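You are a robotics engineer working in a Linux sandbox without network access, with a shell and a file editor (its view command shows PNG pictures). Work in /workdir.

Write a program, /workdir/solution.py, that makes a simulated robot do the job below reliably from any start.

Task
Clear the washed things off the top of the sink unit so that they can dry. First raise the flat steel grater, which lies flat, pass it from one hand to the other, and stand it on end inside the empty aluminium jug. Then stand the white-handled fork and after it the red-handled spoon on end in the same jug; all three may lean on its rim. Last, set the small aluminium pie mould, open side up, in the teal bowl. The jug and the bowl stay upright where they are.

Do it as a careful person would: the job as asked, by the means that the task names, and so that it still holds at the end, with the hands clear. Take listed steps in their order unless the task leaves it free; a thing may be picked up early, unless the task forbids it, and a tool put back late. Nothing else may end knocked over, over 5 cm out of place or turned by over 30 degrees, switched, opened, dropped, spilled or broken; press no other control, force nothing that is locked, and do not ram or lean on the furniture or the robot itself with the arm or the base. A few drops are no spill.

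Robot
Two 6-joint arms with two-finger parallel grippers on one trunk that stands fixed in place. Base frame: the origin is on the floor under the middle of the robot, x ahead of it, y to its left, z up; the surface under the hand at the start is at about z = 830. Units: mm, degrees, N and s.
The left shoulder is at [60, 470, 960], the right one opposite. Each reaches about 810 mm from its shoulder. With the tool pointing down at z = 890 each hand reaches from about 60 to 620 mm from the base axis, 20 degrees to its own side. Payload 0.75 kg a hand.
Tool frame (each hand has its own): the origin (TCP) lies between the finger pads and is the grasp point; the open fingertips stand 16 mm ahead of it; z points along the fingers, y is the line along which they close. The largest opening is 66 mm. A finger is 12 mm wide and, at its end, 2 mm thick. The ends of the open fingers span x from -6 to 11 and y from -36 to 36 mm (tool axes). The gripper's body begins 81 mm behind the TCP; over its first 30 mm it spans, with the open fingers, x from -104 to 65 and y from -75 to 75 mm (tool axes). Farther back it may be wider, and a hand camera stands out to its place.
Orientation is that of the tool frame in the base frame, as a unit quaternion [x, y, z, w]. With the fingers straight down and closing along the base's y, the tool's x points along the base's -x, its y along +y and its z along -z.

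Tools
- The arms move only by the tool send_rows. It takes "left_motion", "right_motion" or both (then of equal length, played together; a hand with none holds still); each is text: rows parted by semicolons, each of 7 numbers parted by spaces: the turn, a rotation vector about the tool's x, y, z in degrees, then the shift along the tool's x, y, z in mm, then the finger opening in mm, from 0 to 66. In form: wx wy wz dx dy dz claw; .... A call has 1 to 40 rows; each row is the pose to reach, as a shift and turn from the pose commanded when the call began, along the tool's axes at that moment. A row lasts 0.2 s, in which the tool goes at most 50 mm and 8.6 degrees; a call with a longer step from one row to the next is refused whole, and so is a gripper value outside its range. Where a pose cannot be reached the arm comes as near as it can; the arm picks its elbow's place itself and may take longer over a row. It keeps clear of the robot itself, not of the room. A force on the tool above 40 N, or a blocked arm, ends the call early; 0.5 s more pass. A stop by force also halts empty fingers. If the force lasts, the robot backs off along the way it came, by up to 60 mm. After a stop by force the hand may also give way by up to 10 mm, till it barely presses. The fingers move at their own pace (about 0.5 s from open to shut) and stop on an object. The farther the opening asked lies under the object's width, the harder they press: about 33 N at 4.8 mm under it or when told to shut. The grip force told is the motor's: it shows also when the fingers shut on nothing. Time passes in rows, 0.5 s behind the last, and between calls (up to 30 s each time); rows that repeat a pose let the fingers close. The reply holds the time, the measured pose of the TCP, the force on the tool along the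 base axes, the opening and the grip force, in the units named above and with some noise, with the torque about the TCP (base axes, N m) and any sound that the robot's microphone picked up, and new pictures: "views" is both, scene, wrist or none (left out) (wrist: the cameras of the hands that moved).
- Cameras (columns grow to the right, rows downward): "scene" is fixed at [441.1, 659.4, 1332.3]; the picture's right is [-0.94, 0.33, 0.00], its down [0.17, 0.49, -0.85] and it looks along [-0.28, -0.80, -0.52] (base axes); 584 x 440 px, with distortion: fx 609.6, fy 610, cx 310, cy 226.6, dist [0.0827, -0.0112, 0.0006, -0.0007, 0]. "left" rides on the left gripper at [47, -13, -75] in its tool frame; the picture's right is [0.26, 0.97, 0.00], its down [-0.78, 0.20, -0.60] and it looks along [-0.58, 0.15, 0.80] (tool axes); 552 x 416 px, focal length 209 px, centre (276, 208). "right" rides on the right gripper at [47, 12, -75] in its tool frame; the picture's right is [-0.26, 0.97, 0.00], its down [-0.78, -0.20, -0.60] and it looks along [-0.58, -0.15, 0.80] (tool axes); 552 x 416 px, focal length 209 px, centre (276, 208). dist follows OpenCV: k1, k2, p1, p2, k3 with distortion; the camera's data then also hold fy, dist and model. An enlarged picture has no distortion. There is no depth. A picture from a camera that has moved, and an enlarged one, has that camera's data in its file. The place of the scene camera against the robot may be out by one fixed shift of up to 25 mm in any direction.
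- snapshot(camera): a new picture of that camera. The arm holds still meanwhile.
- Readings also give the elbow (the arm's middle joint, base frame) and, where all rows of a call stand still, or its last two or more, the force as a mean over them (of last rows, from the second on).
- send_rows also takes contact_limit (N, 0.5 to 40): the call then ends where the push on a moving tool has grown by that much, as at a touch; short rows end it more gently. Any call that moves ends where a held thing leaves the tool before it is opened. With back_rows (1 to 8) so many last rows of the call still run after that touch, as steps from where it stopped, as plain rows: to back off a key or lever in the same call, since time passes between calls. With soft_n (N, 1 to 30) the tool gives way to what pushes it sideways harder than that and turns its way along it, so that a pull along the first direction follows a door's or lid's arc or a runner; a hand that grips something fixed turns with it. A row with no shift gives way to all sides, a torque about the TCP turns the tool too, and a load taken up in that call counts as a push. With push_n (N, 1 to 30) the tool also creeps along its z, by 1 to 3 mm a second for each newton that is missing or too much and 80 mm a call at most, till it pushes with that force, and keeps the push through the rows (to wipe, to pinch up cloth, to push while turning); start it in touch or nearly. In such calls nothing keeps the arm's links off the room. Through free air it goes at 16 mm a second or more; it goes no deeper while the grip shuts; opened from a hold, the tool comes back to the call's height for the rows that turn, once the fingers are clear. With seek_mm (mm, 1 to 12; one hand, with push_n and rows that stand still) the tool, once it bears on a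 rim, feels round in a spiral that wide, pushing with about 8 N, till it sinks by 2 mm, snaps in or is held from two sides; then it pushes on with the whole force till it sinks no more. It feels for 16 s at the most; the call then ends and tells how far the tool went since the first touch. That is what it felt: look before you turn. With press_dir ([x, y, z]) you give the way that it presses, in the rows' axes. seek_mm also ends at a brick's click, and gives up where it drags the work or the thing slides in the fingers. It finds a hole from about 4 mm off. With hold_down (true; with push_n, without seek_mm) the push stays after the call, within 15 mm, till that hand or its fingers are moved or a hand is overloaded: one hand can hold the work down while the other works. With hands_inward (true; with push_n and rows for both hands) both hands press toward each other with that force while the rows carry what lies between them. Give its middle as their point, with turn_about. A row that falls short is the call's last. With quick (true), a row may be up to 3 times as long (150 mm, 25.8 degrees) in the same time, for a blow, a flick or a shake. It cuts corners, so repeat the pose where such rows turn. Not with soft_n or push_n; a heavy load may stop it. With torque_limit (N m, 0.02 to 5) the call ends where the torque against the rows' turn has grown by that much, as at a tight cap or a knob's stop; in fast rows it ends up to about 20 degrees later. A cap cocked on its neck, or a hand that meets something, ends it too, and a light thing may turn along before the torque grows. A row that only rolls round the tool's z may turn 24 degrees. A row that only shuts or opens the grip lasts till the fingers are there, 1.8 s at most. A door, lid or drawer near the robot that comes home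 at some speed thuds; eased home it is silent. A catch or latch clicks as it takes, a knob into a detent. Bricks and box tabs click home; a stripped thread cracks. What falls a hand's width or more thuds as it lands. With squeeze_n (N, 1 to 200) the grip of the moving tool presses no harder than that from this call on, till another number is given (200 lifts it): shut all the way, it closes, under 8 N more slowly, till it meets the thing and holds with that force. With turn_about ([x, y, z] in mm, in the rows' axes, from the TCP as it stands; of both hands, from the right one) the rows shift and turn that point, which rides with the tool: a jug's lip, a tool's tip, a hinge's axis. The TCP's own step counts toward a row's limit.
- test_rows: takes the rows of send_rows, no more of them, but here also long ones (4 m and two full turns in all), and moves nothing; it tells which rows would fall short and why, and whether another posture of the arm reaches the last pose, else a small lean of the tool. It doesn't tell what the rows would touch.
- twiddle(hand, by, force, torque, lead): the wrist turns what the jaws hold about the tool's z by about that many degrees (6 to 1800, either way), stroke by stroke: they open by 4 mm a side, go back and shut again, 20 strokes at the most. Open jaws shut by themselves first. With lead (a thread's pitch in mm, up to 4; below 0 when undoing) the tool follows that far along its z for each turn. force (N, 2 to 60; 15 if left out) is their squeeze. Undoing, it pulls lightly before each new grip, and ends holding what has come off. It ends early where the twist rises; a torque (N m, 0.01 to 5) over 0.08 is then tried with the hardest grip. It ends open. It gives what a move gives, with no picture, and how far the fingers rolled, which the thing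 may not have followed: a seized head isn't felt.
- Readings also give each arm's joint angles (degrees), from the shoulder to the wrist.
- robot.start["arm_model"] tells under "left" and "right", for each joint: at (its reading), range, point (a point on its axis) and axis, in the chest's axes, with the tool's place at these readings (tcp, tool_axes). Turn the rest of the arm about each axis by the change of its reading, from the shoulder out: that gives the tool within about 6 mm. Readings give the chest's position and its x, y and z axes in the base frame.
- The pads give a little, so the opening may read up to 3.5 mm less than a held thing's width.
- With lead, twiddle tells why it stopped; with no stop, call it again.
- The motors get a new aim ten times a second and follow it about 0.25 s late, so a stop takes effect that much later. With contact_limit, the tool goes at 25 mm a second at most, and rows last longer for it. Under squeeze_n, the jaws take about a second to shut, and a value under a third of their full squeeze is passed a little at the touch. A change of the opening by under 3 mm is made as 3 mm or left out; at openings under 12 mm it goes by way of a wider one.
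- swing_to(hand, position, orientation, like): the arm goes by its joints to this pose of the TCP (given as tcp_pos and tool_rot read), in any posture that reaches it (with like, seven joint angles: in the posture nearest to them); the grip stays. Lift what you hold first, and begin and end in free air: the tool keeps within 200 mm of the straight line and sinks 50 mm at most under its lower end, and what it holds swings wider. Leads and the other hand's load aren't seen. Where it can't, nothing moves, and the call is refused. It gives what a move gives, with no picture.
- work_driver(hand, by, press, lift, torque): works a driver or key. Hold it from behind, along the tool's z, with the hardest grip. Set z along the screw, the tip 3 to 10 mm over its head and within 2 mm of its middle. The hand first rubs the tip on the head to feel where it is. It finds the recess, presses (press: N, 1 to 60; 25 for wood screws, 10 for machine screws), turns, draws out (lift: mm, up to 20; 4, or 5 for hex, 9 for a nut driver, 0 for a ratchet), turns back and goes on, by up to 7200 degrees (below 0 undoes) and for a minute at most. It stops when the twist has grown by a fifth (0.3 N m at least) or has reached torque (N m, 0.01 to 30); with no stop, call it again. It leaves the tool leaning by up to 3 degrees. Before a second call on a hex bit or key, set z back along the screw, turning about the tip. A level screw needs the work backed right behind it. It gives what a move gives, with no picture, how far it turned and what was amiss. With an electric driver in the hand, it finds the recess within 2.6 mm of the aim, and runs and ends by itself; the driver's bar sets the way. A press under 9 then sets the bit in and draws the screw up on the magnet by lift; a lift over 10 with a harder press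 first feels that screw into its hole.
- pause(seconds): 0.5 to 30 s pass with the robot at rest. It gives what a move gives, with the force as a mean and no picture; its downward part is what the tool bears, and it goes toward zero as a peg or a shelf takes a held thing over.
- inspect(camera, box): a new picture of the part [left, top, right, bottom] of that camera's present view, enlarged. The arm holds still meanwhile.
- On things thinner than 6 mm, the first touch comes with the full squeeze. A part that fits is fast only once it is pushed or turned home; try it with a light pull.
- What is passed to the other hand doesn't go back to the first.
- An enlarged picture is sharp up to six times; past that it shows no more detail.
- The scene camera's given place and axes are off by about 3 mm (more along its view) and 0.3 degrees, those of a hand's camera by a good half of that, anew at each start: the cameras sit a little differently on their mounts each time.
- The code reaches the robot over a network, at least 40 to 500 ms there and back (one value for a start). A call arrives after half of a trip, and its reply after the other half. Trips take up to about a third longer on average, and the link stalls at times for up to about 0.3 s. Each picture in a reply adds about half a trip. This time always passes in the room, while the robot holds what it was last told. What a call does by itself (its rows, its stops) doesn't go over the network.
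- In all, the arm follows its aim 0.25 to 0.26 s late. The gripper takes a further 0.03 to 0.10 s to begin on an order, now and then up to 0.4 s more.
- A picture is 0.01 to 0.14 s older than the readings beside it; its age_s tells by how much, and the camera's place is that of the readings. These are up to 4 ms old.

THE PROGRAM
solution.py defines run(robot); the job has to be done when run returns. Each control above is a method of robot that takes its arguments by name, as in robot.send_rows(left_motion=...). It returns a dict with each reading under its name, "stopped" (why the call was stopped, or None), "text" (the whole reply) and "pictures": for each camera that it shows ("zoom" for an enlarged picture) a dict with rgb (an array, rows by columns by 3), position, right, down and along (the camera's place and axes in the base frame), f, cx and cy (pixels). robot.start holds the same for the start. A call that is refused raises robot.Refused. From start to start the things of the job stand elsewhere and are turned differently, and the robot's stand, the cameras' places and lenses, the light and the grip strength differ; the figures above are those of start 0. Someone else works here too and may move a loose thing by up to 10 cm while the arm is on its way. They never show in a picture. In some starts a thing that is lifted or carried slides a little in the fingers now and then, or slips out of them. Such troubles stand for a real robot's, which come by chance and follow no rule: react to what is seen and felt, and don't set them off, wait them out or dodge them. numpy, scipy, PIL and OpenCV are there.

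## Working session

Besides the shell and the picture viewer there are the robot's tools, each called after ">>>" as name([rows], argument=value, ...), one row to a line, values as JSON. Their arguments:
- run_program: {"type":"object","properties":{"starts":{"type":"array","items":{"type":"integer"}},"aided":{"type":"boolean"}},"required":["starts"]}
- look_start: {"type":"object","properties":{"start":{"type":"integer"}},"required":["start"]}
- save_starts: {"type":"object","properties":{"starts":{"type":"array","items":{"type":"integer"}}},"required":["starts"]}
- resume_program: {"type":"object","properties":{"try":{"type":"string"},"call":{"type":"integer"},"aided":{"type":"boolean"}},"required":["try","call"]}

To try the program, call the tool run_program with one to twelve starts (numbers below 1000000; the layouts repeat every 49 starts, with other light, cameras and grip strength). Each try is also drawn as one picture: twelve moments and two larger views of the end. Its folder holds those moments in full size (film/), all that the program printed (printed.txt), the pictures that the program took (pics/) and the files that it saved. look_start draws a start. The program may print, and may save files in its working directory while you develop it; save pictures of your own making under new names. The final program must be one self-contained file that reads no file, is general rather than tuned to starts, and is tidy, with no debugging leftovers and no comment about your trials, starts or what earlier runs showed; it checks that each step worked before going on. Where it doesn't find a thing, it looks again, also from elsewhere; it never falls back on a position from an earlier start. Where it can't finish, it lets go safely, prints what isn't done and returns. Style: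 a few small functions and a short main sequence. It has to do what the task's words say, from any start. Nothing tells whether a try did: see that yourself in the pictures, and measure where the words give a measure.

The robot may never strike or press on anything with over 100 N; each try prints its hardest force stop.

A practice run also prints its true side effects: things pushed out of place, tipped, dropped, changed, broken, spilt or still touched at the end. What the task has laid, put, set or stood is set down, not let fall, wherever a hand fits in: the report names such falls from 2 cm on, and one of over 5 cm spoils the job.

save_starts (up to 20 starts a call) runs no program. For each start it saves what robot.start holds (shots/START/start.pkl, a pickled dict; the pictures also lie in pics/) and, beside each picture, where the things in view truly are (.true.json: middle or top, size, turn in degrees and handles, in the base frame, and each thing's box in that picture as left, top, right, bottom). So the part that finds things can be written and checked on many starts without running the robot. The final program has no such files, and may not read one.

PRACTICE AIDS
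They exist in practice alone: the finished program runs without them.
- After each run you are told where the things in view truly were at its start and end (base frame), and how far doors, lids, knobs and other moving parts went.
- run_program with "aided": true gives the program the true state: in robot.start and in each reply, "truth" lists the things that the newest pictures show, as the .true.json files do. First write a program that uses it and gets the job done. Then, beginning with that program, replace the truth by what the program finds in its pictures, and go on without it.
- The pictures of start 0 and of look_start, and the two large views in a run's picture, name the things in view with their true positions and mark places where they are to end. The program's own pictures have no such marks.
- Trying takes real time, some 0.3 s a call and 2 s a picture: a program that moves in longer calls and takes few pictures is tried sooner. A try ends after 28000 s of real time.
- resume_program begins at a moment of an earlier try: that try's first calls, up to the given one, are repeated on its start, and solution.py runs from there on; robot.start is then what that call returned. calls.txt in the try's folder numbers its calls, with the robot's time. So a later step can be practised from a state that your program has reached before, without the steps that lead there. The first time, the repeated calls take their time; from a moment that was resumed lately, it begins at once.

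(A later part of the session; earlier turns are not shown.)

```bash
cd /workdir && sed -n 1,420p solution.py
```

```text
"""Stands the grater, the fork and the spoon in the jug and sets the pie mould in the bowl.

The hand cameras first survey the top. As the things' shapes are known, the same pictures tell
how far each joint's reading is off, so all later poses are true ones. Units: mm and degrees.
"""
import heapq
import itertools
from dataclasses import dataclass

import cv2
import numpy as np
from scipy import fft, ndimage
from scipy.optimize import least_squares
from scipy.spatial.distance import cdist
from scipy.spatial.transform import Rotation

# ---------------------------------------------------------------- geometry and kinematics

X, Y, Z = np.eye(3)
TOP = 830.0                                   # height of the sink unit's top
SIDE = {'left': 1, 'right': -1}
UPPER_ARM, FOREARM, HAND, KINK = 305.9, 300.0, 199.8, 11.3
JOINT_LOW = np.array([-20, -70, 22, -160, 14, -168])    # joint ranges, less a safe margin
JOINT_HIGH = np.array([110, 64, 160, 160, 119, 168])
DOWN = np.diag([-1.0, 1, -1, 1])              # the tool pointing down, closing along y


class Trouble(Exception):
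    """A step could not be done as planned."""


def shift(x=0.0, y=0.0, z=0.0):
    return np.array([[1, 0, 0, x], [0, 1, 0, y], [0, 0, 1, z], [0, 0, 0, 1.0]])


def turn(axis, degrees):
    """A turn about axis 0, 1 or 2 (x, y or z)."""
    c, s = np.cos(np.radians(degrees)), np.sin(np.radians(degrees))
    i, j = (axis + 1) % 3, (axis + 2) % 3
    T = np.eye(4)
    T[i, i], T[i, j], T[j, i], T[j, j] = c, -s, s, c
    return T


def pose_of(twist):
    """The pose given by a rotation vector and a shift."""
    T = shift(*twist[3:])
    T[:3, :3] = Rotation.from_rotvec(twist[:3], degrees=True).as_matrix()
    return T


def twist_of(T):
    return np.r_[Rotation.from_matrix(T[:3, :3]).as_rotvec(degrees=True), T[:3, 3]]


def apply(T, points):
    return np.asarray(points) @ T[:3, :3].T + T[:3, 3]


inv, norm = np.linalg.inv, np.linalg.norm


def forearm_pose(hand, q):
    """The frame at the wrist's centre whose x runs along the forearm."""
    s = SIDE[hand]
    return (shift(60, 470 * s, 960) @ turn(2, -s * q[0]) @ turn(1, q[1] + KINK) @ shift(z=UPPER_ARM)
            @ turn(1, q[2] - 90 - KINK) @ shift(x=FOREARM))


def tool_pose(hand, q):
    s = SIDE[hand]
    return (forearm_pose(hand, q) @ turn(0, -s * q[3]) @ turn(1, q[4]) @ turn(0, -s * q[5])
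            @ turn(1, 90) @ shift(z=HAND))


def joints_for(hand, T):
    """The joint angles that put the tool at T, or None where that is out of easy reach."""
    s = SIDE[hand]
    v = T[:3, 3] - HAND * T[:3, 2] - [60, 470 * s, 960]
    d = norm(v)
    if not 100 < d < UPPER_ARM + FOREARM - 1:
        return None
    heading, rise = np.degrees([np.arctan2(v[1], v[0]), np.arcsin(v[2] / d)])
    lift, droop = np.degrees(np.arccos([(UPPER_ARM**2 + d * d - FOREARM**2) / (2 * UPPER_ARM * d),
                                        (FOREARM**2 + d * d - UPPER_ARM**2) / (2 * FOREARM * d)]))
    shoulder = 90 - rise - lift - KINK
    M = turn(1, rise - droop) @ turn(2, -heading) @ T @ turn(1, -90)
    roll, pitch, spin = np.degrees([np.arctan2(M[1, 0], -M[2, 0]), np.arccos(np.clip(M[0, 0], -1, 1)),
                                    np.arctan2(M[0, 1], M[0, 2])])
    return np.array([-s * heading, shoulder, droop - rise + 90 - shoulder, -s * roll, pitch, -s * spin])


def joint_margin(q):
    """How many degrees the joints stay inside their ranges."""
    return -99.0 if q is None else min((q - JOINT_LOW).min(), (JOINT_HIGH - q).min())


# ---------------------------------------------------------------- the things' shapes
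# A shape is a list of edge samples: a point and the normals of the two faces that meet there.
# A sample lies on the outline where its first face looks at the camera and the second away.

def box(length, width, height, x=0.0, z=0.0):
    half, samples = np.array([length, width, height]) / 2, []
    for a, b in itertools.permutations(np.r_[np.eye(3), -np.eye(3)], 2):
        along = np.cross(a, b)
        count = int(6 + abs(along) @ half / 6) if along.any() else 0
        samples += [[(a + b + along * ((2 * i + 1) / count - 1)) * half + [x, 0, z + half[2]], a, b]
                    for i in range(count)]
    return np.array(samples)


def rod(x0, z0, x1, z1, width=9.0, height=9.0):
    """The lengthwise edges of a rounded bar in the x-z plane."""
    length, samples = np.hypot(x1 - x0, z1 - z0), []
    axes, half = np.array([Y, [(z0 - z1) / length, 0, (x1 - x0) / length]]), np.array([width, height]) / 2
    for angle in np.arange(16)[1::2] * np.pi / 8:
        a, out, b = (np.array([np.cos(angle + k * np.pi / 8), np.sin(angle + k * np.pi / 8)]) for k in (-1, 0, 1))
        line = np.linspace([x0, 0, z0], [x1, 0, z1], int(6 + length / 12)) + half ** 2 * out @ axes / norm(half * out)
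        samples += [[point, first @ axes, second @ axes] for point in line for first, second in ((a, b), (b, a))]
    return np.array(samples)


def handle(length):
    ends = box(length, 11, 7)
    return np.r_[rod(4 - length / 2, 3.5, length / 2 - 4, 3.5, 12.6, 7.5), ends[ends[:, 1:, 0].any(1)]]


def ring(length, width, z, x=0.0, outward=1, taper=9.0):
    c, s = np.cos(np.arange(36) * np.pi / 18), np.sin(np.arange(36) * np.pi / 18)
    points = np.c_[x + c * length / 2, s * width / 2, z + 0 * c]
    normals = np.c_[c * width, s * length, 0 * c] / np.hypot(c * width, s * length)[:, None]
    return np.stack([points, np.tile(Z, (36, 1)), outward * normals - taper * Z], 1)


def corner(side):
    """The near left corner of a flat square."""
    return np.array([[side / 2 * out + t * np.cross(Z, out), Z, out - 9 * Z]
                     for out in (-X, Y) for t in np.linspace(-side / 2, side / 2, 18)])


CUES = {'bright': lambda r, g, b: np.log(r + g + b + 0.2),
        'any': lambda r, g, b: 2 * np.log(r + g + b + 0.6),
        'white': lambda r, g, b: np.minimum(r, b),
        'red': lambda r, g, b: 1.5 * np.maximum(r - np.maximum(g, b), 0),
        'teal': lambda r, g, b: 2 * np.maximum(np.minimum(g, b) - r, 0)}


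@dataclass(eq=False)
class Thing:
    name: str
    cue: str                    # in which the body stands out
    body: np.ndarray
    tail: np.ndarray = None     # a head, loop or handle on the x side, which tells how the thing is turned
    ends: tuple = None          # of a long thing, along its x
    width: float = 0            # at which it is gripped
    pose: np.ndarray = None     # its origin is under the middle of its body
    home: np.ndarray = None     # its pose at the start
    lost: bool = True           # it has to be looked for


def make_things():
    return [Thing('board', 'white', corner(140)),
            Thing('jug', 'bright', np.r_[ring(97, 97, 114), ring(86, 86, 114, outward=-1)],
                  np.r_[rod(53, 100, 73, 100), rod(75, 92, 75, 42), rod(68, 33, 50, 33)]),
            Thing('bowl', 'teal', ring(127, 127, 51, taper=0.6)),
            Thing('grater', 'bright', box(140, 48, 10), box(21, 24, 2, x=83, z=4), (-72, 93), 48),
            Thing('fork', 'white', handle(153), box(35, 25, 2, x=91, z=2), (-76, 109), 12),
            Thing('spoon', 'red', handle(129), ring(44, 37, 6, x=85), (-65, 107), 12),
            Thing('mould', 'any', ring(60, 60, 23, taper=0.8), width=58)]


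# ---------------------------------------------------------------- seeing

# The two fingers' outlines in the left hand's picture, at openings of 11 and of 66 mm.
FINGERS = np.array([[[0, 158, 280, 148, 188, 416, 0, 416], [281, 153, 552, 245, 552, 416, 298, 416]],
                    [[0, 137, 224, 133, 76, 416, 0, 416], [331, 163, 552, 245, 552, 416, 374, 416]]])
AREA = np.array([[215, -600], [570, 300]])      # the part of the top on which things may lie
ERRORS = np.array([1, 1, 1, 2.5, 2.5, 2.5, 0.2, 0.2, 0.2, 1.5, 1.5, 2.5])       # usual sizes of an arm's errors
ROUGH, LEVEL = np.array([2, 2, 10, 10, 10, 8]), np.array([0.3, 0.3, 10, 10, 10, 1])     # freedoms of a fit


class View:
    """A picture from an arm's camera; its mask free marks what the fingers and their load do not hide."""

    def __init__(self, arm, picture):
        self.arm, self.readings, self.rgb = arm, arm.readings, picture['rgb']
        self.focal, self.centre = picture['f'], np.array([picture['cx'], picture['cy']])
        told = shift(*picture['position'])
        told[:3, :3] = np.c_[picture['right'], picture['down'], picture['along']]
        self.mount = inv(tool_pose(arm.name, self.readings)) @ told
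        fingers = np.int32(FINGERS[0] + (FINGERS[1] - FINGERS[0]) * (arm.gap - 11) / 55).reshape(2, 4, 2)
        free = cv2.fillPoly(np.ones(self.rgb.shape[:2], 'f4'), fingers, 0)[:, ::SIDE[arm.name]]
        self.free, self.cues = cv2.erode(free, np.ones((5, 5))), {}
        for ball in moved(inv(self.mount) @ arm.hold, bulk(arm.held)) if arm.held else ():
            radius = self.focal * ball[3] / norm(ball[:3])
            cv2.circle(self.free, np.int32(self.pixels(ball[:3])).tolist(), int(radius), 0, -1)

    def camera(self, errors=None):
        errors = self.arm.errors if errors is None else errors
        return tool_pose(self.arm.name, self.readings + errors[:6]) @ self.mount @ pose_of(errors[6:])

    def cue(self, name):
        if name not in self.cues:
            colours = cv2.GaussianBlur(self.rgb.astype('f4') / 255, (0, 0), 0.7)
            self.cues[name] = CUES[name](*np.moveaxis(colours, 2, 0))
        return self.cues[name]

    def slopes(self, name, power):
        """The cue's slopes as complex numbers up to 1 in size; squared, they don't tell which side is the brighter."""
        dy, dx = np.gradient(self.cue(name))
        return ndimage.gaussian_filter(((dx + 1j * dy) / np.sqrt(dx * dx + dy * dy + 0.0016)) ** power, 1.1)

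    def pixels(self, points):
        """Where points given in the camera's axes show in the picture."""
        return self.centre + self.focal * points[..., :2] / np.maximum(points[..., 2:], 1)


def sample(image, pixels):
    return ndimage.map_coordinates(image, [pixels[..., 1], pixels[..., 0]], order=1)


def outline(shape, eye):
    """The points and tangents of the samples that make the outline as seen from eye."""
    facing = np.einsum('ikj,ij->ik', shape[:, 1:], eye - shape[:, 0]) > 0
    shape = shape[facing[:, 0] & ~facing[:, 1]]
    tangents = np.cross(shape[:, 1], shape[:, 2])
    return shape[:, 0], tangents / norm(tangents, axis=1)[:, None]


class Sighting:
    """The edges that a view shows within reach mm of a thing's outline at a pose, as rays from the camera."""

    def __init__(self, view, thing, pose, reach):
        self.view, self.thing, self.pose = view, thing, pose
        relative = inv(view.camera()) @ pose
        self.points, self.tangents = outline(thing.body, inv(relative)[:3, 3])
        seen = apply(relative, self.points)
        at = view.pixels(seen)
        along = view.pixels(apply(relative, self.points + self.tangents)) - at
        across = (along[:, ::-1] * [-1, 1] / (norm(along, axis=1)[:, None] + 1e-9))[:, None]
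        step = np.maximum(reach * view.focal / np.maximum(seen[:, 2], 20), 1.5)[:, None, None] / 8
        lines = at[:, None] + step * np.arange(-8, 9)[:, None] * across
        cue, half = view.cue(thing.cue), np.maximum(1, step) * across
        drop = (sample(cue, lines - half) - sample(cue, lines + half)) * np.cos(np.arange(-8, 9) / 9)
        drop = abs(drop) if thing.cue == 'any' else drop
        best = 1 + np.argmax(drop[:, 1:-1], 1)
        before, contrast, after = (drop[np.arange(len(drop)), best + k] for k in (-1, 0, 1))
        nudge = np.clip((after - before) / (2 * (2 * contrast - before - after) + 1e-9), -1, 1)
        found = at + ((best - 8 + nudge)[:, None, None] * step * across)[:, 0]
        self.rays = np.c_[(found - view.centre) / view.focal, np.ones(len(found))]
        self.shown = sample(view.free, lines).min(1) > 0.9
        self.good = self.shown & (contrast > 0.07) & (abs(nudge) < 1)
        self.glare = (sample(view.cue('white'), lines[:, -1]) > 0.75) & (thing.cue != 'any')

    def misses(self, relative):
        """By how much, in units of their noise, the good rays miss the edges at this pose to the camera."""
        normals = np.cross(self.tangents[self.good] @ relative[:3, :3].T, self.rays[self.good])
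        distances = np.sum(apply(relative, self.points[self.good]) * normals, 1) / norm(normals, axis=1)
        return distances / (0.4 + norm(relative[:3, 3]) / 500)

    def fit(self, freedom):
        """Moves the pose onto the edges, each part of its twist by about its freedom, and rates the result.

        The rates are shares of the outline that were found: quality of all that shows, whole on the worst
        of its four sides, and pinned on the better side in the worse of the two directions.
        """
        relative = inv(self.view.camera()) @ self.pose
        best = least_squares(lambda v: np.r_[self.misses(relative @ pose_of(v * freedom)), v], np.zeros(6),
                             loss='cauchy', xtol=1e-3, ftol=1e-3, max_nfev=20)
        self.pose = self.pose @ pose_of(best.x * freedom)
        self.good[self.good] = abs(best.fun[:-6]) < 2
        weights = np.maximum(self.tangents @ np.c_[X, -X, Y, -Y], 0) ** 2
        sides = (self.good @ weights + 1e-3) / (weights.sum(0) + 1e-3)
        self.quality = self.good.sum() / max(np.sum(self.good | self.shown & ~self.glare), len(self.good) / 2, 1)
        self.whole, self.pinned = sides.min(), min(sides[:2].max(), sides[2:].max())
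        return self


def sight(view, thing, pose, freedom=LEVEL):
    for reach in (7, 4.5, 4):
        sighting = Sighting(view, thing, pose, reach).fit(freedom)
        pose = sighting.pose
    return sighting


def search(views, thing, area=AREA, scales=(1,)):
    """The pose on the top at which the body's outline best suits some views from above."""
    points, tangents = outline(thing.body, 1e4 * Z)
    height, eye, cell = points[:, 2].max() - 3, views[0].camera()[:3, 3], 2.5
    xs, ys = (low - 75 + cell * np.arange(fft.next_fast_len(int((high - low) / cell) + 60)) for low, high in area.T)
    grid = np.stack(np.broadcast_arrays(xs, ys[:, None], TOP + height), -1)
    power = 1 + (thing.cue == 'any')        # a squared slope is blind to which side is the brighter
    slopes, count = 0, 1.5
    for view in views:
        pixels = view.pixels(apply(inv(view.camera()), grid))
        dy, dx = np.gradient(cv2.GaussianBlur(sample(view.cue(thing.cue), pixels), (0, 0), 0.8))
        free = cv2.erode(sample(view.free, pixels), np.ones((3, 3)))
        slopes, count = slopes + free * ((dx + 1j * dy) / np.sqrt(dx * dx + dy * dy + 0.02)) ** power, count + free
    slopes, found = fft.fft2(slopes / count), []
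    for angle, scale in itertools.product(range(0, 180, 4), [1]) if thing.ends else itertools.product([0], scales):
        spin, template = np.exp(1j * np.radians(angle)), np.zeros_like(slopes)
        cells = np.round(points @ [1, 1j, 0] * spin * scale / cell)
        np.add.at(template, (np.int32(cells.imag), np.int32(cells.real)), (tangents @ [1j, -1, 0] * spin) ** power)
        scores = fft.ifft2(slopes * fft.fft2(template).conj()).real[30:-30, 30:-30]
        place = eye + (grid[30:-30, 30:-30].reshape(-1, 3)[scores.argmax()] - eye) / scale
        found.append((scores.max(), shift(*place - height * Z) @ turn(2, angle)))
    return max(found, key=lambda guess: guess[0])[1]


def level(pose):
    """The nearest pose that lies flat on the top."""
    return shift(*pose[:2, 3], TOP) @ turn(2, np.degrees(np.arctan2(pose[1, 0], pose[0, 0])))


def behind(jug, eye, points):
    """Whether the jug's wall lies between the eye and each of the points."""
    if jug.pose is None:
        return np.False_
    rays, offset = points - eye, eye[:2] - jug.pose[:2, 3]
    a, b = np.sum(rays[..., :2] ** 2, -1) + 1e-9, rays[..., :2] @ offset
    root = np.sqrt(np.maximum(b * b - a * (offset @ offset - 50 ** 2), 0))
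    t = np.array([-b - root, -b + root]) / a        # where the rays cross the wall's cylinder
    return np.any((root > 0) & (0 < t) & (t < 1) & (eye[2] + t * rays[..., 2] < TOP + 118), 0)


def likeness(views, shape, poses, jug, cue='bright', power=2):
    """How well, up to 1, the edges in the views follow the shape's outline at each of these poses."""
    points, first, second = np.einsum('nij,skj->knsi', poses[:, :3, :3], shape)
    points, total, count = points + poses[:, None, :3, 3], 0, 8
    for view in views:
        camera = view.camera()
        rays = camera[:3, 3] - points
        at, ahead = (view.pixels(apply(inv(camera), p)) for p in (points, points + np.cross(first, second) / 20))
        weights = (np.sum(first * rays, -1) > 0) * (np.sum(second * rays, -1) <= 0) * sample(view.free, at)
        weights *= ~behind(jug, camera[:3, 3], points)
        slopes = sample(view.slopes(cue, power), at) * np.exp(-1j * power * np.angle((ahead - at) @ [-1j, 1]))
        total, count = total + np.sum(weights * slopes.real, 1), count + weights.sum(1)
    return total / count


def orient(thing, views, jug):
    """Turns the thing's pose so that its tail lies where the views show it."""
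    if thing.tail is not None:
        ways = itertools.product((0, 180), (-3, 0, 3)) if thing.ends else itertools.product(range(0, 360, 4), [0])
        turns = np.array([[turn(2, angle), turn(2, angle) @ shift(x)] for angle, x in ways])
        thing.pose = thing.pose @ turns[likeness(views, thing.tail, thing.pose @ turns[:, 1], jug).argmax(), 0]


def calibrate(arms, sightings, leniency=3):
    """Finds the arms' errors and the things' places that best explain the sightings; odd ones count little."""
    things, views = list({s.thing: 0 for s in sightings}), list({s.view: 0 for s in sightings})
    flips = [turn(2, 180 * (s.pose[:3, 0] @ s.thing.pose[:3, 0] < 0)) for s in sightings]

    def unpack(v):
        errors = dict(zip(arms, v[:24].reshape(2, 12) * ERRORS))
        return errors, {t: t.pose @ shift(x, y) @ turn(2, a) for t, (x, y, a) in zip(things, v[24:].reshape(-1, 3))}

    def misses(v):
        errors, poses = unpack(v)
        cameras = {view: inv(view.camera(errors[view.arm])) for view in views}
        parts = [s.misses(cameras[s.view] @ poses[s.thing] @ flip) / 3 for s, flip in zip(sightings, flips)]
        sizes = [part @ part / leniency ** 2 + 1e-9 for part in parts]
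        return np.concatenate([v[:24], v[24:] / 20] + [p * np.sqrt(np.log1p(k) / k) for p, k in zip(parts, sizes)])

    start = np.r_[np.ravel([arm.errors / ERRORS for arm in arms]), np.zeros(3 * len(things))]
    errors, poses = unpack(least_squares(misses, start, ftol=1e-3, max_nfev=12).x)
    for arm in arms:
        arm.errors = errors[arm]
    for thing in things:
        thing.pose = poses[thing]


def interpret(arms, things, views):
    """Finds things in the views and calibrates the arms on them."""
    sightings = []
    for thing in things:
        seen = [sight(view, thing, search([view], thing, scales=np.arange(0.88, 1.19, 0.04)), ROUGH) for view in views]
        seen = [s for s in seen if s.quality > 0.65 and s.whole > 0.4]
        agreeing = [[t for t in seen if norm((s.pose - t.pose)[:2, 3]) < 55] for s in seen]
        group = max(agreeing, key=lambda group: sum(s.quality for s in group), default=[])
        if len(group) > 1:
            thing.pose, thing.lost = level(max(group, key=lambda s: s.quality).pose), False
            sightings += group
    for leniency in (30, 8, 3):
        calibrate(arms, sightings, leniency)
    found = [thing for thing in things if not thing.lost]
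    sightings = [sight(view, thing, thing.pose) for thing in found for view in views]
    sightings = [s for s in sightings if s.quality > 0.7]
    calibrate(arms, sightings)


# ---------------------------------------------------------------- one arm

STICK = np.array([0.13, 0.68, 0.3, 0.1, 0.1, 0.1])      # degrees by which friction holds a joint back
OPEN = 66
# The steps in which a load is lowered: the height over its goal, and the shortfall that counts as a touch.
DESCENT = [(30, 14), (18, 10), (10, 4), (4, 3), (-2, 3), (-8, 3), (-14, 3)]


class Arm:
    """Moves one arm in true joint angles and makes up for the friction in its joints."""

    def __init__(self, robot, name):
        self.robot, self.name = robot, name
        self.errors = np.zeros(12)      # of the six joint readings and of the camera's mount
        self.lag = np.zeros(6)          # by how much the motors' aim leads the joints
        self.opening = OPEN
        self.held = self.hold = None    # the thing in the hand and its pose in the tool's axes
        self.read(robot.start)
        self.view = View(self, robot.start['pictures'][name])

    def read(self, reply):
        self.readings = np.delete(reply[self.name + '_joint angles'], 2)
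        self.gap = reply[self.name + '_finger_gap']

    @property
    def q(self):
        return self.readings + self.errors[:6]

    @property
```

```bash
cd /workdir && sed -n 420,780p solution.py
```

```text
    @property
    def pose(self):
        return tool_pose(self.name, self.q)

    def look(self):
        self.view = View(self, self.robot.snapshot(camera=self.name)['pictures'][self.name])
        return self.view

    def send(self, rows):
        """Raises Trouble where the rows are refused or stopped, or the load is lost."""
        try:
            reply = self.robot.send_rows(**{self.name + '_motion': ';'.join(rows)})
        except self.robot.Refused as refusal:
            raise Trouble(f'the {self.name} arm refused a move: {refusal}') from None
        self.read(reply)
        thing = self.held
        if thing:
            thing.pose = self.pose @ self.hold
        if reply['stopped']:
            self.lag = np.zeros(6)
        if thing and self.gap < 3:
            self.held, thing.pose, thing.lost = None, level(thing.pose), True
            raise Trouble(f'the {thing.name} slipped out of the {self.name} hand')
        if reply['stopped']:
            raise Trouble(f'the {self.name} arm was {reply["stopped"]}')

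    def follow(self, path, opening=None):
        """Runs through a list of joint angles, and brings the fingers evenly to the opening."""
        openings = np.linspace(self.opening, self.opening if opening is None else opening, len(path) + 1)[1:]
        for first in range(0, len(path), 40):
            last, rows = self.q, []
            origin = inv(tool_pose(self.name, self.readings + self.lag))
            for q, self.opening in zip(path[first:first + 40], openings[first:]):
                self.lag = np.where(abs(q - last) > 0.04, STICK * np.sign(q - last), self.lag)
                twist = twist_of(origin @ tool_pose(self.name, q - self.errors[:6] + self.lag))
                rows.append(' '.join(f'{v:.2f}' for v in (*twist, self.opening)))
                last = q
            self.send(rows)

    def sweep(self, joints_at, pace, opening=None):
        """Eases along the way joints_at(0 to 1); pace 1 is the fastest."""
        poses = [tool_pose(self.name, joints_at(t)) for t in np.linspace(0, 1, 25)]
        steps = np.array([twist_of(inv(a) @ b) for a, b in zip(poses, poses[1:])])
        rows = 24 * max(norm(steps[:, :3], axis=1).max() / 5.6, norm(steps[:, 3:], axis=1).max() / 30)
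        t = np.linspace(0, 1, int(1.25 * rows / pace) + 5)
        way = np.cumsum(np.minimum(1, 5 * np.minimum(t, 1 - t)))[1:]
        self.follow([joints_at(t) for t in way / way[-1]], opening)

    def swing(self, goal):
        """Turns all joints evenly to the goal angles."""
        start = self.q
        self.sweep(lambda t: start + t * (goal - start), 0.8 if self.held else 1)

    def slide(self, goal, pace=0.3, opening=None):
        """Moves the tool in a straight line to the goal pose."""
        start = self.pose
        twist = twist_of(inv(start) @ goal)
        way = [joints_for(self.name, start @ pose_of(t * twist)) for t in np.linspace(0, 1, 21)]
        if min(map(joint_margin, way)) < -8 or abs(np.diff(way, axis=0)).max() > 12:
            raise Trouble(f'the {self.name} arm cannot move straight there')
        self.sweep(lambda t: joints_for(self.name, start @ pose_of(t * twist)), pace, opening)

    def lower(self, goal):
        """Feels its way down to about the goal pose, till the load stands on something; tells how high that was."""
        for height, slack in DESCENT if self.held.ends else DESCENT[:-2]:       # the mould would tip if pushed
            self.slide(shift(z=height) @ goal, 0.4)
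            short = (self.pose - goal)[2, 3] - height
            if short > slack:
                break
        self.slide(shift(z=max(short - 1, 0)) @ self.pose)      # takes the push off
        return height + short

    def grip(self, opening):
        """Sets the fingers and waits till they have got there."""
        self.opening = opening
        self.follow([self.q] * 5)


# ---------------------------------------------------------------- keeping clear
# Balls are rows of x, y, z and radius. Blocks are upright boxes with round corners:
# rows of their middle's x and y, half length, half width, corner radius, bottom and top.

FINGER = np.array([[-3, 1, 13, 3], [8, 1, 13, 3], [-7, 4, -3, 6], [11, 4, -3, 6], [-12, 8, -21, 9],
                   [15, 8, -21, 9], [-16, 12, -41, 13], [17, 12, -41, 13], [0, 12, -64, 20]])
GRIPPER = np.array([[x, y, -88, 13] for x in (-13, 13) for y in range(-63, 64, 21)]
                   + [[-82, 0, -105, 28], [-45, 0, -110, 22], [50, -8, -84, 20], [50, 8, -84, 20],
                      [0, 0, -120, 30], [0, 0, -155, 36], [0, 0, -195, 40]])
TABLE = [0, 0, 2000, 2000, 0, 0, TOP]
UNKNOWN = [[600, 0, 400, 900, 0, 0, 950], [700, -350, 225, 450, 0, 0, 1300],     # before the top has been seen
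           [0, -765, 900, 200, 0, 0, 1600]]
FIXTURES = np.array([[298, 276, 0, 0, 80, 0, 1075],         # from the white board: the kettle,
                     [255, 158, 0, 0, 30, 0, 1045],         # its handle
                     [195, 256, 10, 0, 16, 0, 880],         # and its switch,
                     [-79, 0, 9, 900, 0, 0, 837],           # the top's raised front edge,
                     [112, -1, 0, 0, 44, 0, 861],           # the tub,
                     [232, -74, 0, 112, 42, 0, 981],        # the jars,
                     [289, -91, 92, 220, 20, 1080, 1260],   # the shelf
                     [302, -391, 145, 130, 20, 0, 1600],    # and the walls
                     [0, -509, 900, 180, 20, 0, 1600],
                     [592, 259, 180, 900, 20, 0, 1600]])
SWAY = np.array([9, 9, 7, 5, 5, 3])     # mm that the hand or its load moves for a degree of each joint
ROUND = {'jug': [[0, 49, 945], [68, 17, 935]], 'bowl': [[0, 64, 881]], 'mould': [[0, 31, 853]]}     # x, radius, top


def moved(T, balls):
    return np.c_[apply(T, balls[:, :3]), balls[:, 3]]


def bulk(thing):
    """Balls that fill a thing that can be carried, in its own axes."""
    if not thing.ends:
        return np.array([[x, y, 14, 18] for x in (-11, 11) for y in (-11, 11)])
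    xs, wide = np.linspace(thing.ends[0] + 7, thing.ends[1] - 7, 14), thing.width / 2 - 6
    tail = thing.tail[:, 0]
    return np.array([[x, side * (wide if x < tail[:, 0].min() else tail[:, 1].max() - 6), 4, 7]
                     for x in xs for side in (-1, 1)])


def arm_balls(hand, q, opening):
    """The fingers, the gripper and the arm at these joint angles."""
    finger, wrist = FINGER + [0, opening / 2, 0, 0], forearm_pose(hand, q)
    elbow, shoulder = apply(wrist, -FOREARM * X), np.array([60, 470 * SIDE[hand], 960])
    links = np.r_[np.linspace(wrist[:3, 3], elbow, 7)[1:], np.linspace(elbow, shoulder, 5)[1:]]
    return np.r_[moved(tool_pose(hand, q), np.r_[finger, finger * [1, -1, 1, 1], GRIPPER]), np.c_[links, [38] * 10]]


class Room:
    """What one arm has to keep clear of as things stand now, but for the things and arms to skip."""

    def __init__(self, scene, arm, skip=(), other_goes=()):
        self.arm, self.mishaps, self.board, other = arm, scene.mishaps, scene.board.pose, scene.other(arm)
        blocks = [TABLE] + list(UNKNOWN if self.board is None else FIXTURES + np.r_[self.board[:2, 3], [0] * 5])
        balls = [np.zeros((1, 4))] + [arm_balls(other.name, other.q, other.gap)] * (other not in skip)
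        balls += [arm_balls(other.name, joints_for(other.name, pose), OPEN) for pose in other_goes]
        for thing in scene.things:
            if thing.pose is None or thing in skip or thing is arm.held or thing is scene.board:
                continue
            if thing.ends:
                balls.append(moved(thing.pose, bulk(thing)))
            else:
                blocks += [[*apply(thing.pose, x * X)[:2], 0, 0, r, 0, top] for x, r, top in ROUND[thing.name]]
        self.blocks, self.balls = np.array(blocks, float), np.concatenate(balls)
        self.walls = np.where(self.blocks[:, 4] == ROUND['jug'][0][1], 6, np.inf)       # only the jug is hollow
        self.load = moved(arm.hold, bulk(arm.held)) if arm.held else np.zeros((0, 4))

    def gaps(self, balls):
        """The gaps between each of these balls and each obstacle."""
        b = self.blocks
        flat = norm(np.maximum(abs(balls[:, None, :2] - b[:, :2]) - b[:, 2:4], 0), axis=2) - b[:, 4]
        tall = np.maximum(b[:, 5] - balls[:, 2:3], balls[:, 2:3] - b[:, 6])
        flat = np.maximum(flat, -flat - self.walls)
        flat[:, 0] = -99
        to_blocks = np.where((flat > 0) & (tall > 0), np.hypot(flat, tall), np.maximum(flat, tall))
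        return np.c_[to_blocks, cdist(balls[:, :3], self.balls[:, :3]) - self.balls[:, 3]] - balls[:, 3:]

    def cost(self, poses, opening=OPEN):
        """How awkward these tool poses are for being near obstacles or the joints' limits; inf if impossible."""
        joints = [joints_for(self.arm.name, pose) for pose in poses]
        if min(map(joint_margin, joints)) < 0 or abs(np.diff(joints, axis=0)).max(initial=0) > 60:
            return np.inf
        total = sum(4 * np.exp(-norm((pose - mishap) * [1, 1, 1, 0.03])) for pose in poses for mishap in self.mishaps)
        for q in joints:
            gaps = self.gaps(arm_balls(self.arm.name, q, opening))
            gaps[:2 * len(FINGER), 0] += 20         # the fingertips may touch the top
            if gaps.min() < -3:
                return np.inf
            strain = np.r_[15 - np.minimum(q - JOINT_LOW, JOINT_HIGH - q), 48 - q[2]] / 8
            total += np.sum(np.maximum(np.r_[strain, (22 - gaps.min(1)) / 12, (9 - gaps.min()) / 2], 0) ** 2)
        return total

    def route(self, goal):
        """Joint angles through which the arm and its load get to the goal angles, with as wide a berth as may be.

        As far as it can be, a load is carried low and over the top, where it can be taken up again should it slip.
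        """
        hand, start, random = self.arm.name, self.arm.q, np.random.default_rng(len(self.mishaps))

        def gaps(q):
            load = moved(tool_pose(hand, q), self.load)
            bounds = [load[:, 0].mean() - self.board[0, 3] + 45, TOP + 360 - load[:, 2].mean()] if low else []
            return np.r_[self.gaps(np.r_[arm_balls(hand, q, self.arm.gap), load]).ravel(), bounds]

        def free(a, b):
            return all((gaps(q) > margins).all() for q in np.linspace(a, b, int(norm((b - a) * SWAY) / 18) + 2)[1:])

        raised = [joints_for(hand, shift(z=z) @ tool_pose(hand, q)) for q in (start, goal) for z in (40, 90, 150)]
        strewn = start + random.random((120, 1)) * (goal - start) + random.normal(size=(120, 6)) * 120 / SWAY
        for berth, low in [(28, True), (16, True)] * len(self.load[:1]) + [(28, False), (16, False)]:
            margins = np.minimum(np.minimum(gaps(start), gaps(goal)), berth) - 3
            stops = [start, goal] + [q for q in raised + list(strewn) if joint_margin(q) > 0 and free(q, q)]
            way = shortest_way(np.array(stops), free)
            if way is not None:
                return way
        raise Trouble(f'the {hand} arm finds no free way')


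def shortest_way(stops, free):
    """The stops by which the first one is joined to the second through free legs, or None."""
    legs, queue, reached = cdist(stops * SWAY, stops * SWAY) + 100, [(0, 0, [0, 0])], set()
    while queue:
        _, length, way = heapq.heappop(queue)
        here = way[-1]
        if here not in reached and free(stops[way[-2]], stops[here]):
            if here == 1:
                return stops[way[2:]]
            reached.add(here)
            for there, leg in enumerate(legs[here]):
                heapq.heappush(queue, (length + leg + legs[there, 1] * (there != 1), length + leg, way + [there]))
    return None


def least(options):
    return min((cost for cost, _ in options), default=np.inf)


def cheapest(options, what):
    """The best of pairs of a cost and an option."""
    cost, option = min(options, key=lambda pair: pair[0], default=(np.inf, None))
    if cost == np.inf:
        raise Trouble(f'there is no room to {what}')
    return option


# ---------------------------------------------------------------- choosing poses

HOVER = shift(z=-95)            # from a grasp to where the hand looks before it
BACK = shift(z=-60)             # from a grasp to where the open hand is clear
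LIFT = shift(z=50)
FAR_FACE = shift(z=10) @ turn(0, 180)       # turns the grater over
# Toward which side of the jug each thing leans, how far from the middle its foot stands, and by how much it leans.
STANCES = {'grater': (0, 0, 13), 'fork': (135, 19, 9), 'spoon': (-135, 19, 9)}
# Departures from a stance, the plainest first: a turn round the jug, a turn about the thing's length, and more lean.
VARIANTS = sorted(((aside / 25) ** 2 + 16 * (abs(aside) > 40 or facing % 180 > 0) + 2 * slant, aside, facing, slant)
                  for aside in range(-80, 81, 20) for facing in range(0, 360, 45) for slant in (0, 8, 16))


def spread(thing):
    """The opening at which the fingers go round a thing."""
    return min(thing.width + 18, OPEN)


def grasp_at(x, tilt, roll, height=None):
    """A tool pose in a thing's axes that closes along y; without a height the fingertips touch the top."""
    T = turn(1, tilt) @ DOWN @ turn(2, roll)
    return shift(x, 0, -1 - apply(T, [[-6, 0, 16], [11, 0, 16]])[:, 2].min() if height is None else height) @ T


def tipped(thing, lean):
    """Tips a long thing on to one of its long edges, as a hand that leans sideways does."""
    return shift(z=thing.width / 2 * abs(np.sin(np.radians(lean)))) @ turn(0, lean)


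def end_grasps(thing, height=None):
    """Grasps near an end of a long thing, by which it can be lowered to the bottom of the jug."""
    places = {'grater': [59], 'fork': [-52, -36, 62], 'spoon': [-44, -28, 54]}[thing.name]
    return [grasp_at(x, np.sign(x) * tilt, roll, height)
            for x, tilt, roll in itertools.product(places, (-10, 5, 20, 35), (0, 180))]


def stands(scene, arm, thing, grasp):
    """Pairs of a cost and the tool's poses over and in the jug, for a long thing held by this grasp."""
    room, jug, upper = Room(scene, arm, [thing, scene.other(arm)]), scene.jug, int(grasp[0, 3] > 0)
    sector, foot, lean = STANCES[thing.name]
    upright = turn(1, 90 - 180 * upper) @ shift(-thing.ends[1 - upper], 0, -4)
    options = []
    for oddness, aside, facing, slant in VARIANTS:
        if oddness > (15 if thing is scene.grater else least(options)):
            break
        side = shift(*jug.pose[:2, 3], TOP + 4) @ turn(2, sector + aside)
        standing = side @ shift(foot - 2 * slant) @ turn(1, lean + slant) @ turn(2, facing) @ upright
        tool, hanging = standing @ grasp, shift(*138 * Z + (slant - 0.4 * foot) * side[:3, 0]) @ standing @ grasp
        crowding = (min(room.gaps(moved(standing, bulk(thing)))[:, len(room.blocks):].min(), 0) / 6) ** 2
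        cost = oddness + crowding + room.cost([hanging, tool, tool @ BACK], thing.width + 14)
        options.append((cost, (hanging, tool)))
    return options


def nests(scene, arm, mould, grasp):
    """Pairs of a cost and the tool's poses over and in the bowl, where tilted fingers have little room."""
    room, tilt = Room(scene, arm, [mould, scene.bowl, scene.other(arm)]), grasp[2, 0]
    for angle in range(0, 360, 20):
        tool = shift(*scene.bowl.pose[:2, 3], TOP + 4) @ turn(2, angle) @ grasp
        yield (20 * tilt) ** 2 + room.cost([shift(z=70) @ tool, tool, tool @ BACK]), (shift(z=70) @ tool, tool)


def rests(scene, arm, thing, grasp):
    """Pairs of a cost and the tool's poses over and on a free part of the top, best where the thing first lay."""
    room, face = Room(scene, arm, [thing, scene.other(arm)]), FAR_FACE if grasp[2, 2] > 0 else np.eye(4)
    places = [shift(*scene.board.pose[:2, 3] + [x, y], TOP) @ turn(2, angle)
              for x, y, angle in itertools.product((30, 80), range(-100, 451, 50), range(0, 360, 45))]
    for place in [thing.home] + places:
        if room.gaps(moved(place @ face, bulk(thing)))[:, 1:].min() > 5:
            tool = place @ face @ grasp
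            cost = room.cost([LIFT @ tool, tool], spread(thing))
            yield cost + norm((place - thing.home) * [3, 3, 3, 0.05]), (LIFT @ tool, tool)


def meetings(scene, giver, grater, grasp):
    """Pairs of a cost and a pose in which the grater, held by this grasp, can be passed on."""
    taker = scene.other(giver)
    giving, taking = (Room(scene, arm, [grater, scene.other(arm)]) for arm in (giver, taker))
    for x, y, z, aside in itertools.product((20, 70), (250, 330, 400), (1000, 1050), (-40, -20, 0, 20, 40)):
        pose = shift(*scene.board.pose[:2, 3] + [x, y], z) @ turn(2, aside - 90 * SIDE[giver.name]) @ turn(1, -90)
        cost = giving.cost([pose @ grasp, pose @ grasp @ HOVER])
        if cost < np.inf and giving.gaps(moved(pose, bulk(grater))).min() > 25:
            takes = [pose @ FAR_FACE @ grasp_at(59, 35, roll, 5) for roll in (0, 180)]
            yield cost + (z - 1000) / 100 + min(taking.cost([take @ HOVER, take]) for take in takes), pose


def plan_pick(scene, arms, thing, grasps, sequel):
    """The best arm, grasp and way of tipping for a lying thing; sequel gives the options that follow a grasp."""
    leans = {'grater': (0, -5, 5), 'mould': (0,)}.get(thing.name, (0, -8, 8, -16, 16))
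    picks = []
    for arm in arms:
        room = Room(scene, arm, [thing])
        for grasp in grasps:
            tools = [thing.pose @ tipped(thing, lean) @ grasp for lean in leans]
            costs = [room.cost([tool @ HOVER, tool, LIFT @ tool], spread(thing)) + 3 * (lean / max(*leans, 1)) ** 2
                     for lean, tool in zip(leans, tools)]
            picks.append((min(costs), (arm, grasp, tipped(thing, leans[np.argmin(costs)]))))
    options = [(np.inf, None)]
    for cost, (arm, grasp, tip) in sorted(picks, key=lambda pick: pick[0]):
        if cost < least(options):
            options.append((cost + least(sequel(scene, arm, thing, grasp)), (arm, grasp, tip)))
    return cheapest(options, f'take the {thing.name}')


def outlooks(room, targets, tilt, distance, seen_from=()):
    """Pairs of a cost and a tool pose whose camera sees the target points from about this tilt, and from a new side."""
    arm, view, middle = room.arm, room.arm.view, np.mean(targets, 0)
    for aside, lean, spin, far in itertools.product(range(0, 360, 30), (-15, 0, 15), range(0, 360, 45), (1, 1.25, 1.5)):
        eye = shift(*middle) @ turn(2, aside) @ turn(1, tilt + lean) @ DOWN @ turn(2, spin) @ shift(z=-distance * far)
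        pose = eye @ turn(1, 14) @ shift(*-view.mount[:3, 3])
        cost = room.cost([pose]) if pose[0, 3] > 120 else np.inf
        if cost < np.inf:
            lines = np.linspace(eye[:3, 3], targets, 9)[1:-2].reshape(-1, 3)
            hidden = room.gaps(np.c_[lines, np.full(len(lines), 8)]).min(1).reshape(6, -1).min(0) < 0
            shown = sample(view.free, view.pixels(apply(inv(pose @ view.mount), targets))) * ~hidden
            cost += 20 * (1 - shown.mean()) + (lean / 15) ** 2 + 3 * (far - 1)
            cost += sum(max(200 - norm(eye[:3, 3] - place), 0) / 20 for place in seen_from)
            yield cost + norm((joints_for(arm.name, pose) - arm.q) * SWAY) / 400, (arm, pose)


# ---------------------------------------------------------------- looking

PARK = np.array([20.0, -25, 105, 0, 100, 20])
SURVEY = {'left': [(81, 20, 64, -44, 100, -123), (63, 19, 58, -25, 99, -65), (66, 31, 31, 5, 96, 65),
                   (46, 26, 48, 40, 84, 112), (58, 30, 36, -4, 81, 149)],
          'right': [(83, -2, 106, -52, 73, -123), (50, 12, 67, -40, 108, -71), (53, 22, 55, 24, 95, 112),
                    (33, -6, 109, 45, 39, 127), (26, -19, 107, 25, 61, 115)]}


class Scene:
    """The two arms and what is known of the things."""

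    def __init__(self, robot):
        self.arms, self.things = [Arm(robot, name) for name in SIDE], make_things()
        self.board, self.jug, self.bowl, self.grater, self.fork, self.spoon, self.mould = self.things
        self.mishaps = []       # the tool poses at which something went wrong
        self.passed = False     # the grater has gone from the left hand to the right
        self.before = None      # once the thing at hand has been let go in the jug, a view of the jug without it
```

```bash
cd /workdir && sed -n 780,1080p solution.py
```

```text
        self.before = None      # once the thing at hand has been let go in the jug, a view of the jug without it

    def other(self, arm):
        return self.arms[arm is self.arms[0]]

    def holder(self, thing):
        return next((arm for arm in self.arms if arm.held is thing), None)

    def travel(self, arm, goal):
        if abs(arm.q - goal).max() > 4:
            for q in Room(self, arm).route(goal):
                arm.swing(q)

    def reach(self, arm, pose):
        self.travel(arm, joints_for(arm.name, pose))


def survey(scene):
    """Finds the things and calibrates the arms."""
    views = []
    for arm in scene.arms:
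        scene.travel(arm, PARK)
    for arm in scene.arms:
        for q in SURVEY[arm.name]:
            arm.swing(np.array(q))
            views.append(arm.look())
        arm.swing(PARK)
    interpret(scene.arms, scene.things[:-1], views)
    scene.mould.pose, scene.mould.lost = search(views, scene.mould), False
    for thing in scene.things:
        if not thing.lost:
            orient(thing, views, scene.jug)
    for thing in scene.things:
        find(scene, thing)
        thing.home = thing.pose


def confirm(view, thing, slack=0):
    """Makes sure that the view shows a thing at its pose, and corrects that where it is off by more than the slack."""
    seen = sight(view, thing, thing.pose)
    thing.lost = seen.quality < 0.5 or seen.pinned < (0.3 if thing.ends else 0.15)
    if thing.lost:
        raise Trouble(f'the {thing.name} is not where it should be')
    offset = (seen.pose - thing.pose)[:2, 3]
    if norm(offset) > slack:
        thing.pose = level(seen.pose) if thing.ends else shift(*offset) @ thing.pose


def find(scene, thing):
    """Looks for a lost thing from above, round its last place and then all over the top, till two views agree."""
    if not thing.lost:
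        return
    views, areas = [], [np.array([[AREA[0, 0], y - 200], [AREA[1, 0], y + 200]]) for y in (-400, -150, 100)]
    if thing.pose is not None:
        areas = [np.clip(thing.pose[:2, 3] + [[-150], [150]], *AREA)] * 2 + areas
    for area in np.repeat(areas, 2, 0):
        targets = np.r_[area.mean(0), TOP] + 130 * np.array([X, -X, Y, -Y, 0 * X])
        eyes = [view.camera()[:3, 3] for view in views]
        rooms = [Room(scene, arm) for arm in scene.arms if not arm.held]
        arm, pose = cheapest([way for room in rooms for way in outlooks(room, targets, 15, 260, eyes)], 'look round')
        scene.reach(arm, pose)
        views.append(arm.look())
        guess = search(views, thing, area)
        seen = [sight(view, thing, guess) for view in views]
        seen = [s for s in seen if s.quality > 0.65 and s.pinned > 0.4]
        if len(seen) > 1 and max(s.whole for s in seen) > 0.4:
            thing.pose, thing.lost = level(max(seen, key=lambda s: s.quality + s.whole).pose), False
            orient(thing, views, scene.jug)
            return
    raise Trouble(f'the {thing.name} is nowhere to be seen')


def confirm_hold(view, arm, jug):
    """Makes sure that a utensil has not turned between the fingers, and corrects the hold where it has."""
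    thing, angles = arm.held, np.arange(-90, 91, 3)
    asides = [shift(*view.camera()[:3, :2] @ aside) for aside in itertools.product(range(-9, 10, 3), repeat=2)]
    poses = np.array([aside @ arm.pose @ turn(1, angle) @ arm.hold for angle in angles for aside in asides])
    sides = thing.body[~thing.body[:, 1:, 0].any(1)]
    scores = likeness([view], sides, poses, jug, thing.cue, 1).reshape(len(angles), -1).max(1)
    scores -= np.minimum(abs(angles) / 250, 0.1)
    unturned = scores[abs(angles) < 4].max()
    if scores.max() > unturned + 0.08:
        arm.hold = turn(1, angles[scores.argmax()]) @ arm.hold
        raise Trouble(f'the {thing.name} has turned in the {arm.name} hand')
    if unturned < 0.2:
        raise Trouble(f'the {thing.name} does not show in the {arm.name} hand')


def mouth(view, jug):
    """What a view shows inside the jug's rim."""
    spots = [[x, y, 114] for x, y in itertools.product(range(-40, 41, 2), repeat=2) if np.hypot(x, y) < 41]
    pixels = view.pixels(apply(inv(view.camera()) @ jug.pose, spots))
    return np.array([sample(view.cue(name), pixels) for name in ('bright', 'red')])


# ---------------------------------------------------------------- handling

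def close_on(arm, thing, grasp):
    """Shuts the fingers and makes sure that they stop at the thing's width."""
    arm.grip(0)
    if abs(arm.gap + 1.5 - thing.width) > 4.5 + thing.width / 12:
        thing.lost = thing.pose[2, 3] < TOP + 20
        raise Trouble(f'the {arm.name} hand missed the {thing.name}')
    arm.held, arm.hold = thing, inv(grasp)


def release(arm):
    """Lets go and draws the hand back. Round the mould the fingers open less, as the bowl has little room."""
    opening = arm.gap + (15 if arm.held and arm.held.ends else 8)
    arm.held = None
    arm.grip(np.clip(opening, 26, OPEN))
    arm.slide(arm.pose @ BACK)
    arm.grip(OPEN)


def pick(scene, thing, arms, grasps, sequel):
    """Takes a lying thing with one of the arms and lifts it; returns that arm."""
    find(scene, thing)
    thing.lost = True       # till the hand sees it from close by
    for arm in scene.arms:
        scene.travel(arm, PARK)
    arm, grasp, tip = plan_pick(scene, arms, thing, grasps, sequel)
    scene.reach(arm, thing.pose @ tip @ grasp @ HOVER)
    confirm(arm.look(), thing)
    beside = np.eye(4) if thing.ends else shift(*grasp[:2, 0] * np.copysign(22, grasp[2, 0] + 1e-6))
    arm.slide(thing.pose @ beside @ tip @ grasp @ shift(z=-28), 0.4, min(spread(thing) + 10, OPEN))
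    confirm(arm.look(), thing)
    goal = thing.pose @ tip @ grasp
    if thing.ends:
        sink = (spread(thing) - thing.width) / 2 * abs(tip[2, 1])       # as leaning fingers close
        touch = shift(z=sink - 3.5) @ goal
        arm.slide(touch, 0.2, spread(thing))
        if sink < 2:        # else the push on the top is needed for it
            arm.slide(shift(z=max((arm.pose - touch)[2, 3], 0)) @ arm.pose, opening=thing.width + 3)
    else:       # the mould's rim fits the fingers more easily from the side
        arm.slide(thing.pose @ beside @ grasp, 0.2)
        arm.slide(goal, 0.2)
    close_on(arm, thing, grasp)
    arm.slide(LIFT @ goal)
    return arm


def pass_on(scene, giver):
    """Passes the grater to the other hand."""
    taker, grater = scene.other(giver), scene.grater
    scene.reach(giver, cheapest(meetings(scene, giver, grater, inv(giver.hold)), 'pass the grater') @ inv(giver.hold))
    room = Room(scene, taker, [grater])
    grasp = cheapest([(room.cost([grater.pose @ grasp @ HOVER, grater.pose @ grasp])
                       + least(stands(scene, taker, grater, grasp)), grasp)
                      for grasp in FAR_FACE @ end_grasps(grater, 5)], 'take the grater over')
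    scene.reach(taker, grater.pose @ grasp @ HOVER)
    taker.slide(grater.pose @ grasp @ shift(z=-28), 0.4)
    taker.slide(grater.pose @ grasp, 0.2)
    close_on(taker, grater, grasp)
    scene.passed = True
    release(giver)


def set_down(arm, over, goal, leeway=28):
    """Lowers the load from one pose to the other and lets it go; it is lifted again if it catches or meets nothing."""
    try:
        if not -11 < arm.lower(goal) < leeway:
            raise Trouble(f'the {arm.held.name} did not come to stand where it should')
    except Trouble:
        arm.slide(over)
        raise
    release(arm)


def stand(scene, arm):
    """Stands the thing that the arm holds in the jug, while the other hand's camera watches."""
    thing, watcher, jug = arm.held, scene.other(arm), scene.jug
    find(scene, jug)
    over, goal = cheapest(stands(scene, arm, thing, inv(arm.hold)), f'stand the {thing.name} in the jug')
    targets = np.r_[apply(jug.pose, jug.body[:36:9, 0]), moved(over @ arm.hold, bulk(thing))[::6, :3]]
    room = Room(scene, watcher, other_goes=[over, goal, goal @ BACK])
    scene.reach(*cheapest(outlooks(room, targets, 50, 210), 'watch the jug'))
    before, place = watcher.look(), jug.pose
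    scene.reach(arm, over)
    confirm(watcher.look(), jug, slack=6)
    if thing is not scene.grater:
        confirm_hold(watcher.view, arm, jug)
    try:
        set_down(arm, over, shift(*(jug.pose - place)[:2, 3]) @ goal)
    finally:
        scene.before = None if arm.held else before


def check_jug(scene, thing):
    """Makes sure that the thing now shows in the jug."""
    watcher = scene.before.arm
    scene.travel(scene.other(watcher), PARK)
    scene.travel(watcher, scene.before.readings + watcher.errors[:6])
    change = abs(mouth(watcher.look(), scene.jug) - mouth(scene.before, scene.jug)).max(0)
    scene.before = None
    if np.mean(change > 0.25) < 0.04:
        thing.pose, thing.lost = level(thing.pose), True
        raise Trouble(f'the {thing.name} does not show in the jug')


# ---------------------------------------------------------------- the job

def take_grater(scene, grater):
    """Gets the grater into the right hand by way of the left."""
    left, right = scene.arms
    if scene.passed and not right.held:
        pick(scene, grater, [right], end_grasps(grater), stands)
    elif not scene.holder(grater):
        grasps = [grasp_at(*how) for how in itertools.product((-48, -35, -15, 5), (-15, 0, 10, 20, 30), (0, 180))]
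        pick(scene, grater, [left], grasps, meetings)
    if left.held:
        pass_on(scene, left)
    return right


def take_utensil(scene, thing):
    """Gets the fork or the spoon into whichever hand suits it better."""
    return scene.holder(thing) or pick(scene, thing, scene.arms, end_grasps(thing), stands)


def put_in_jug(scene, thing):
    """Takes a long thing, stands it in the jug and checks that it is there."""
    if scene.before is None:
        stand(scene, (take_grater if thing is scene.grater else take_utensil)(scene, thing))
    check_jug(scene, thing)


def put_in_bowl(scene, mould):
    """Takes the mould by its rim, sets it in the bowl and checks that it is there."""
    bowl = scene.bowl
    if bowl.lost:
        clear_hands(scene)      # the mould would hide it from the camera
    find(scene, bowl)
    find(scene, mould)
    if not scene.holder(mould) and norm((mould.pose - bowl.pose)[:2, 3]) < 45:
        return
    grasps = [turn(2, angle) @ grasp_at(0, tilt, 0, 26) for angle in range(0, 360, 20) for tilt in (0, -7, 7, -15, 15)]
    arm = scene.holder(mould) or pick(scene, mould, scene.arms[1:], grasps, nests)
    over, goal = cheapest(nests(scene, arm, mould, inv(arm.hold)), 'set the mould in the bowl')
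    scene.reach(arm, over)
    place = bowl.pose
    confirm(arm.look(), bowl)
    set_down(arm, over, shift(*(bowl.pose - place)[:2, 3]) @ goal)
    confirm(arm.look(), mould)


def clear_hands(scene):
    """Lays what the hands hold on the top and parks the arms."""
    for arm in sorted(scene.arms, key=lambda arm: arm.held is not None):
        thing = arm.held
        if thing:
            over, goal = cheapest(rests(scene, arm, thing, inv(arm.hold)), f'put the {thing.name} down')
            scene.reach(arm, over)
            set_down(arm, over, goal, leeway=np.inf)
            thing.pose, thing.lost = level(thing.pose), True
        scene.travel(arm, PARK)


def lay_anew(scene, thing):
    """Moves a thing that lies or is held awkwardly to a free part of the top."""
    if thing.ends and not scene.holder(thing) and scene.before is None:
        grasps = [grasp_at(*how) for how in itertools.product(range(-50, 56, 15), range(-45, 46, 15), (0, 180))]
        pick(scene, thing, scene.arms, grasps, rests)
        scene.passed = False        # a grater that the right hand cannot get back is raised and passed anew
    clear_hands(scene)


def attempt(scene, step, *things):
    """Tries a step till it works and tells whether it did. After the same trouble twice, its thing is laid anew."""
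    troubles = []
    for _ in range(9):
        try:
            for arm in scene.arms:
                if not arm.held and arm.pose[2, 3] < TOP + 40:
                    release(arm)
                elif not arm.held and arm.opening < OPEN:
                    arm.grip(OPEN)
            if things and len(troubles) > 1 and troubles[-1] == troubles[-2]:
                lay_anew(scene, *things)
            step(scene, *things)
            return True
        except Trouble as trouble:
            print(f'Trouble: {trouble}')
            troubles.append(str(trouble))
            scene.mishaps += [arm.pose for arm in scene.arms]
    return False


def run(robot):
    scene = Scene(robot)
    steps = [(put_in_jug, scene.grater), (put_in_jug, scene.fork), (put_in_jug, scene.spoon),
             (put_in_bowl, scene.mould)]
    if attempt(scene, survey):
        while steps and attempt(scene, *steps[0]):
            steps.pop(0)
    attempt(scene, clear_hands)
    print('Not put away: ' + ', '.join(thing.name for _, thing in steps) if steps else 'All put away.')
```

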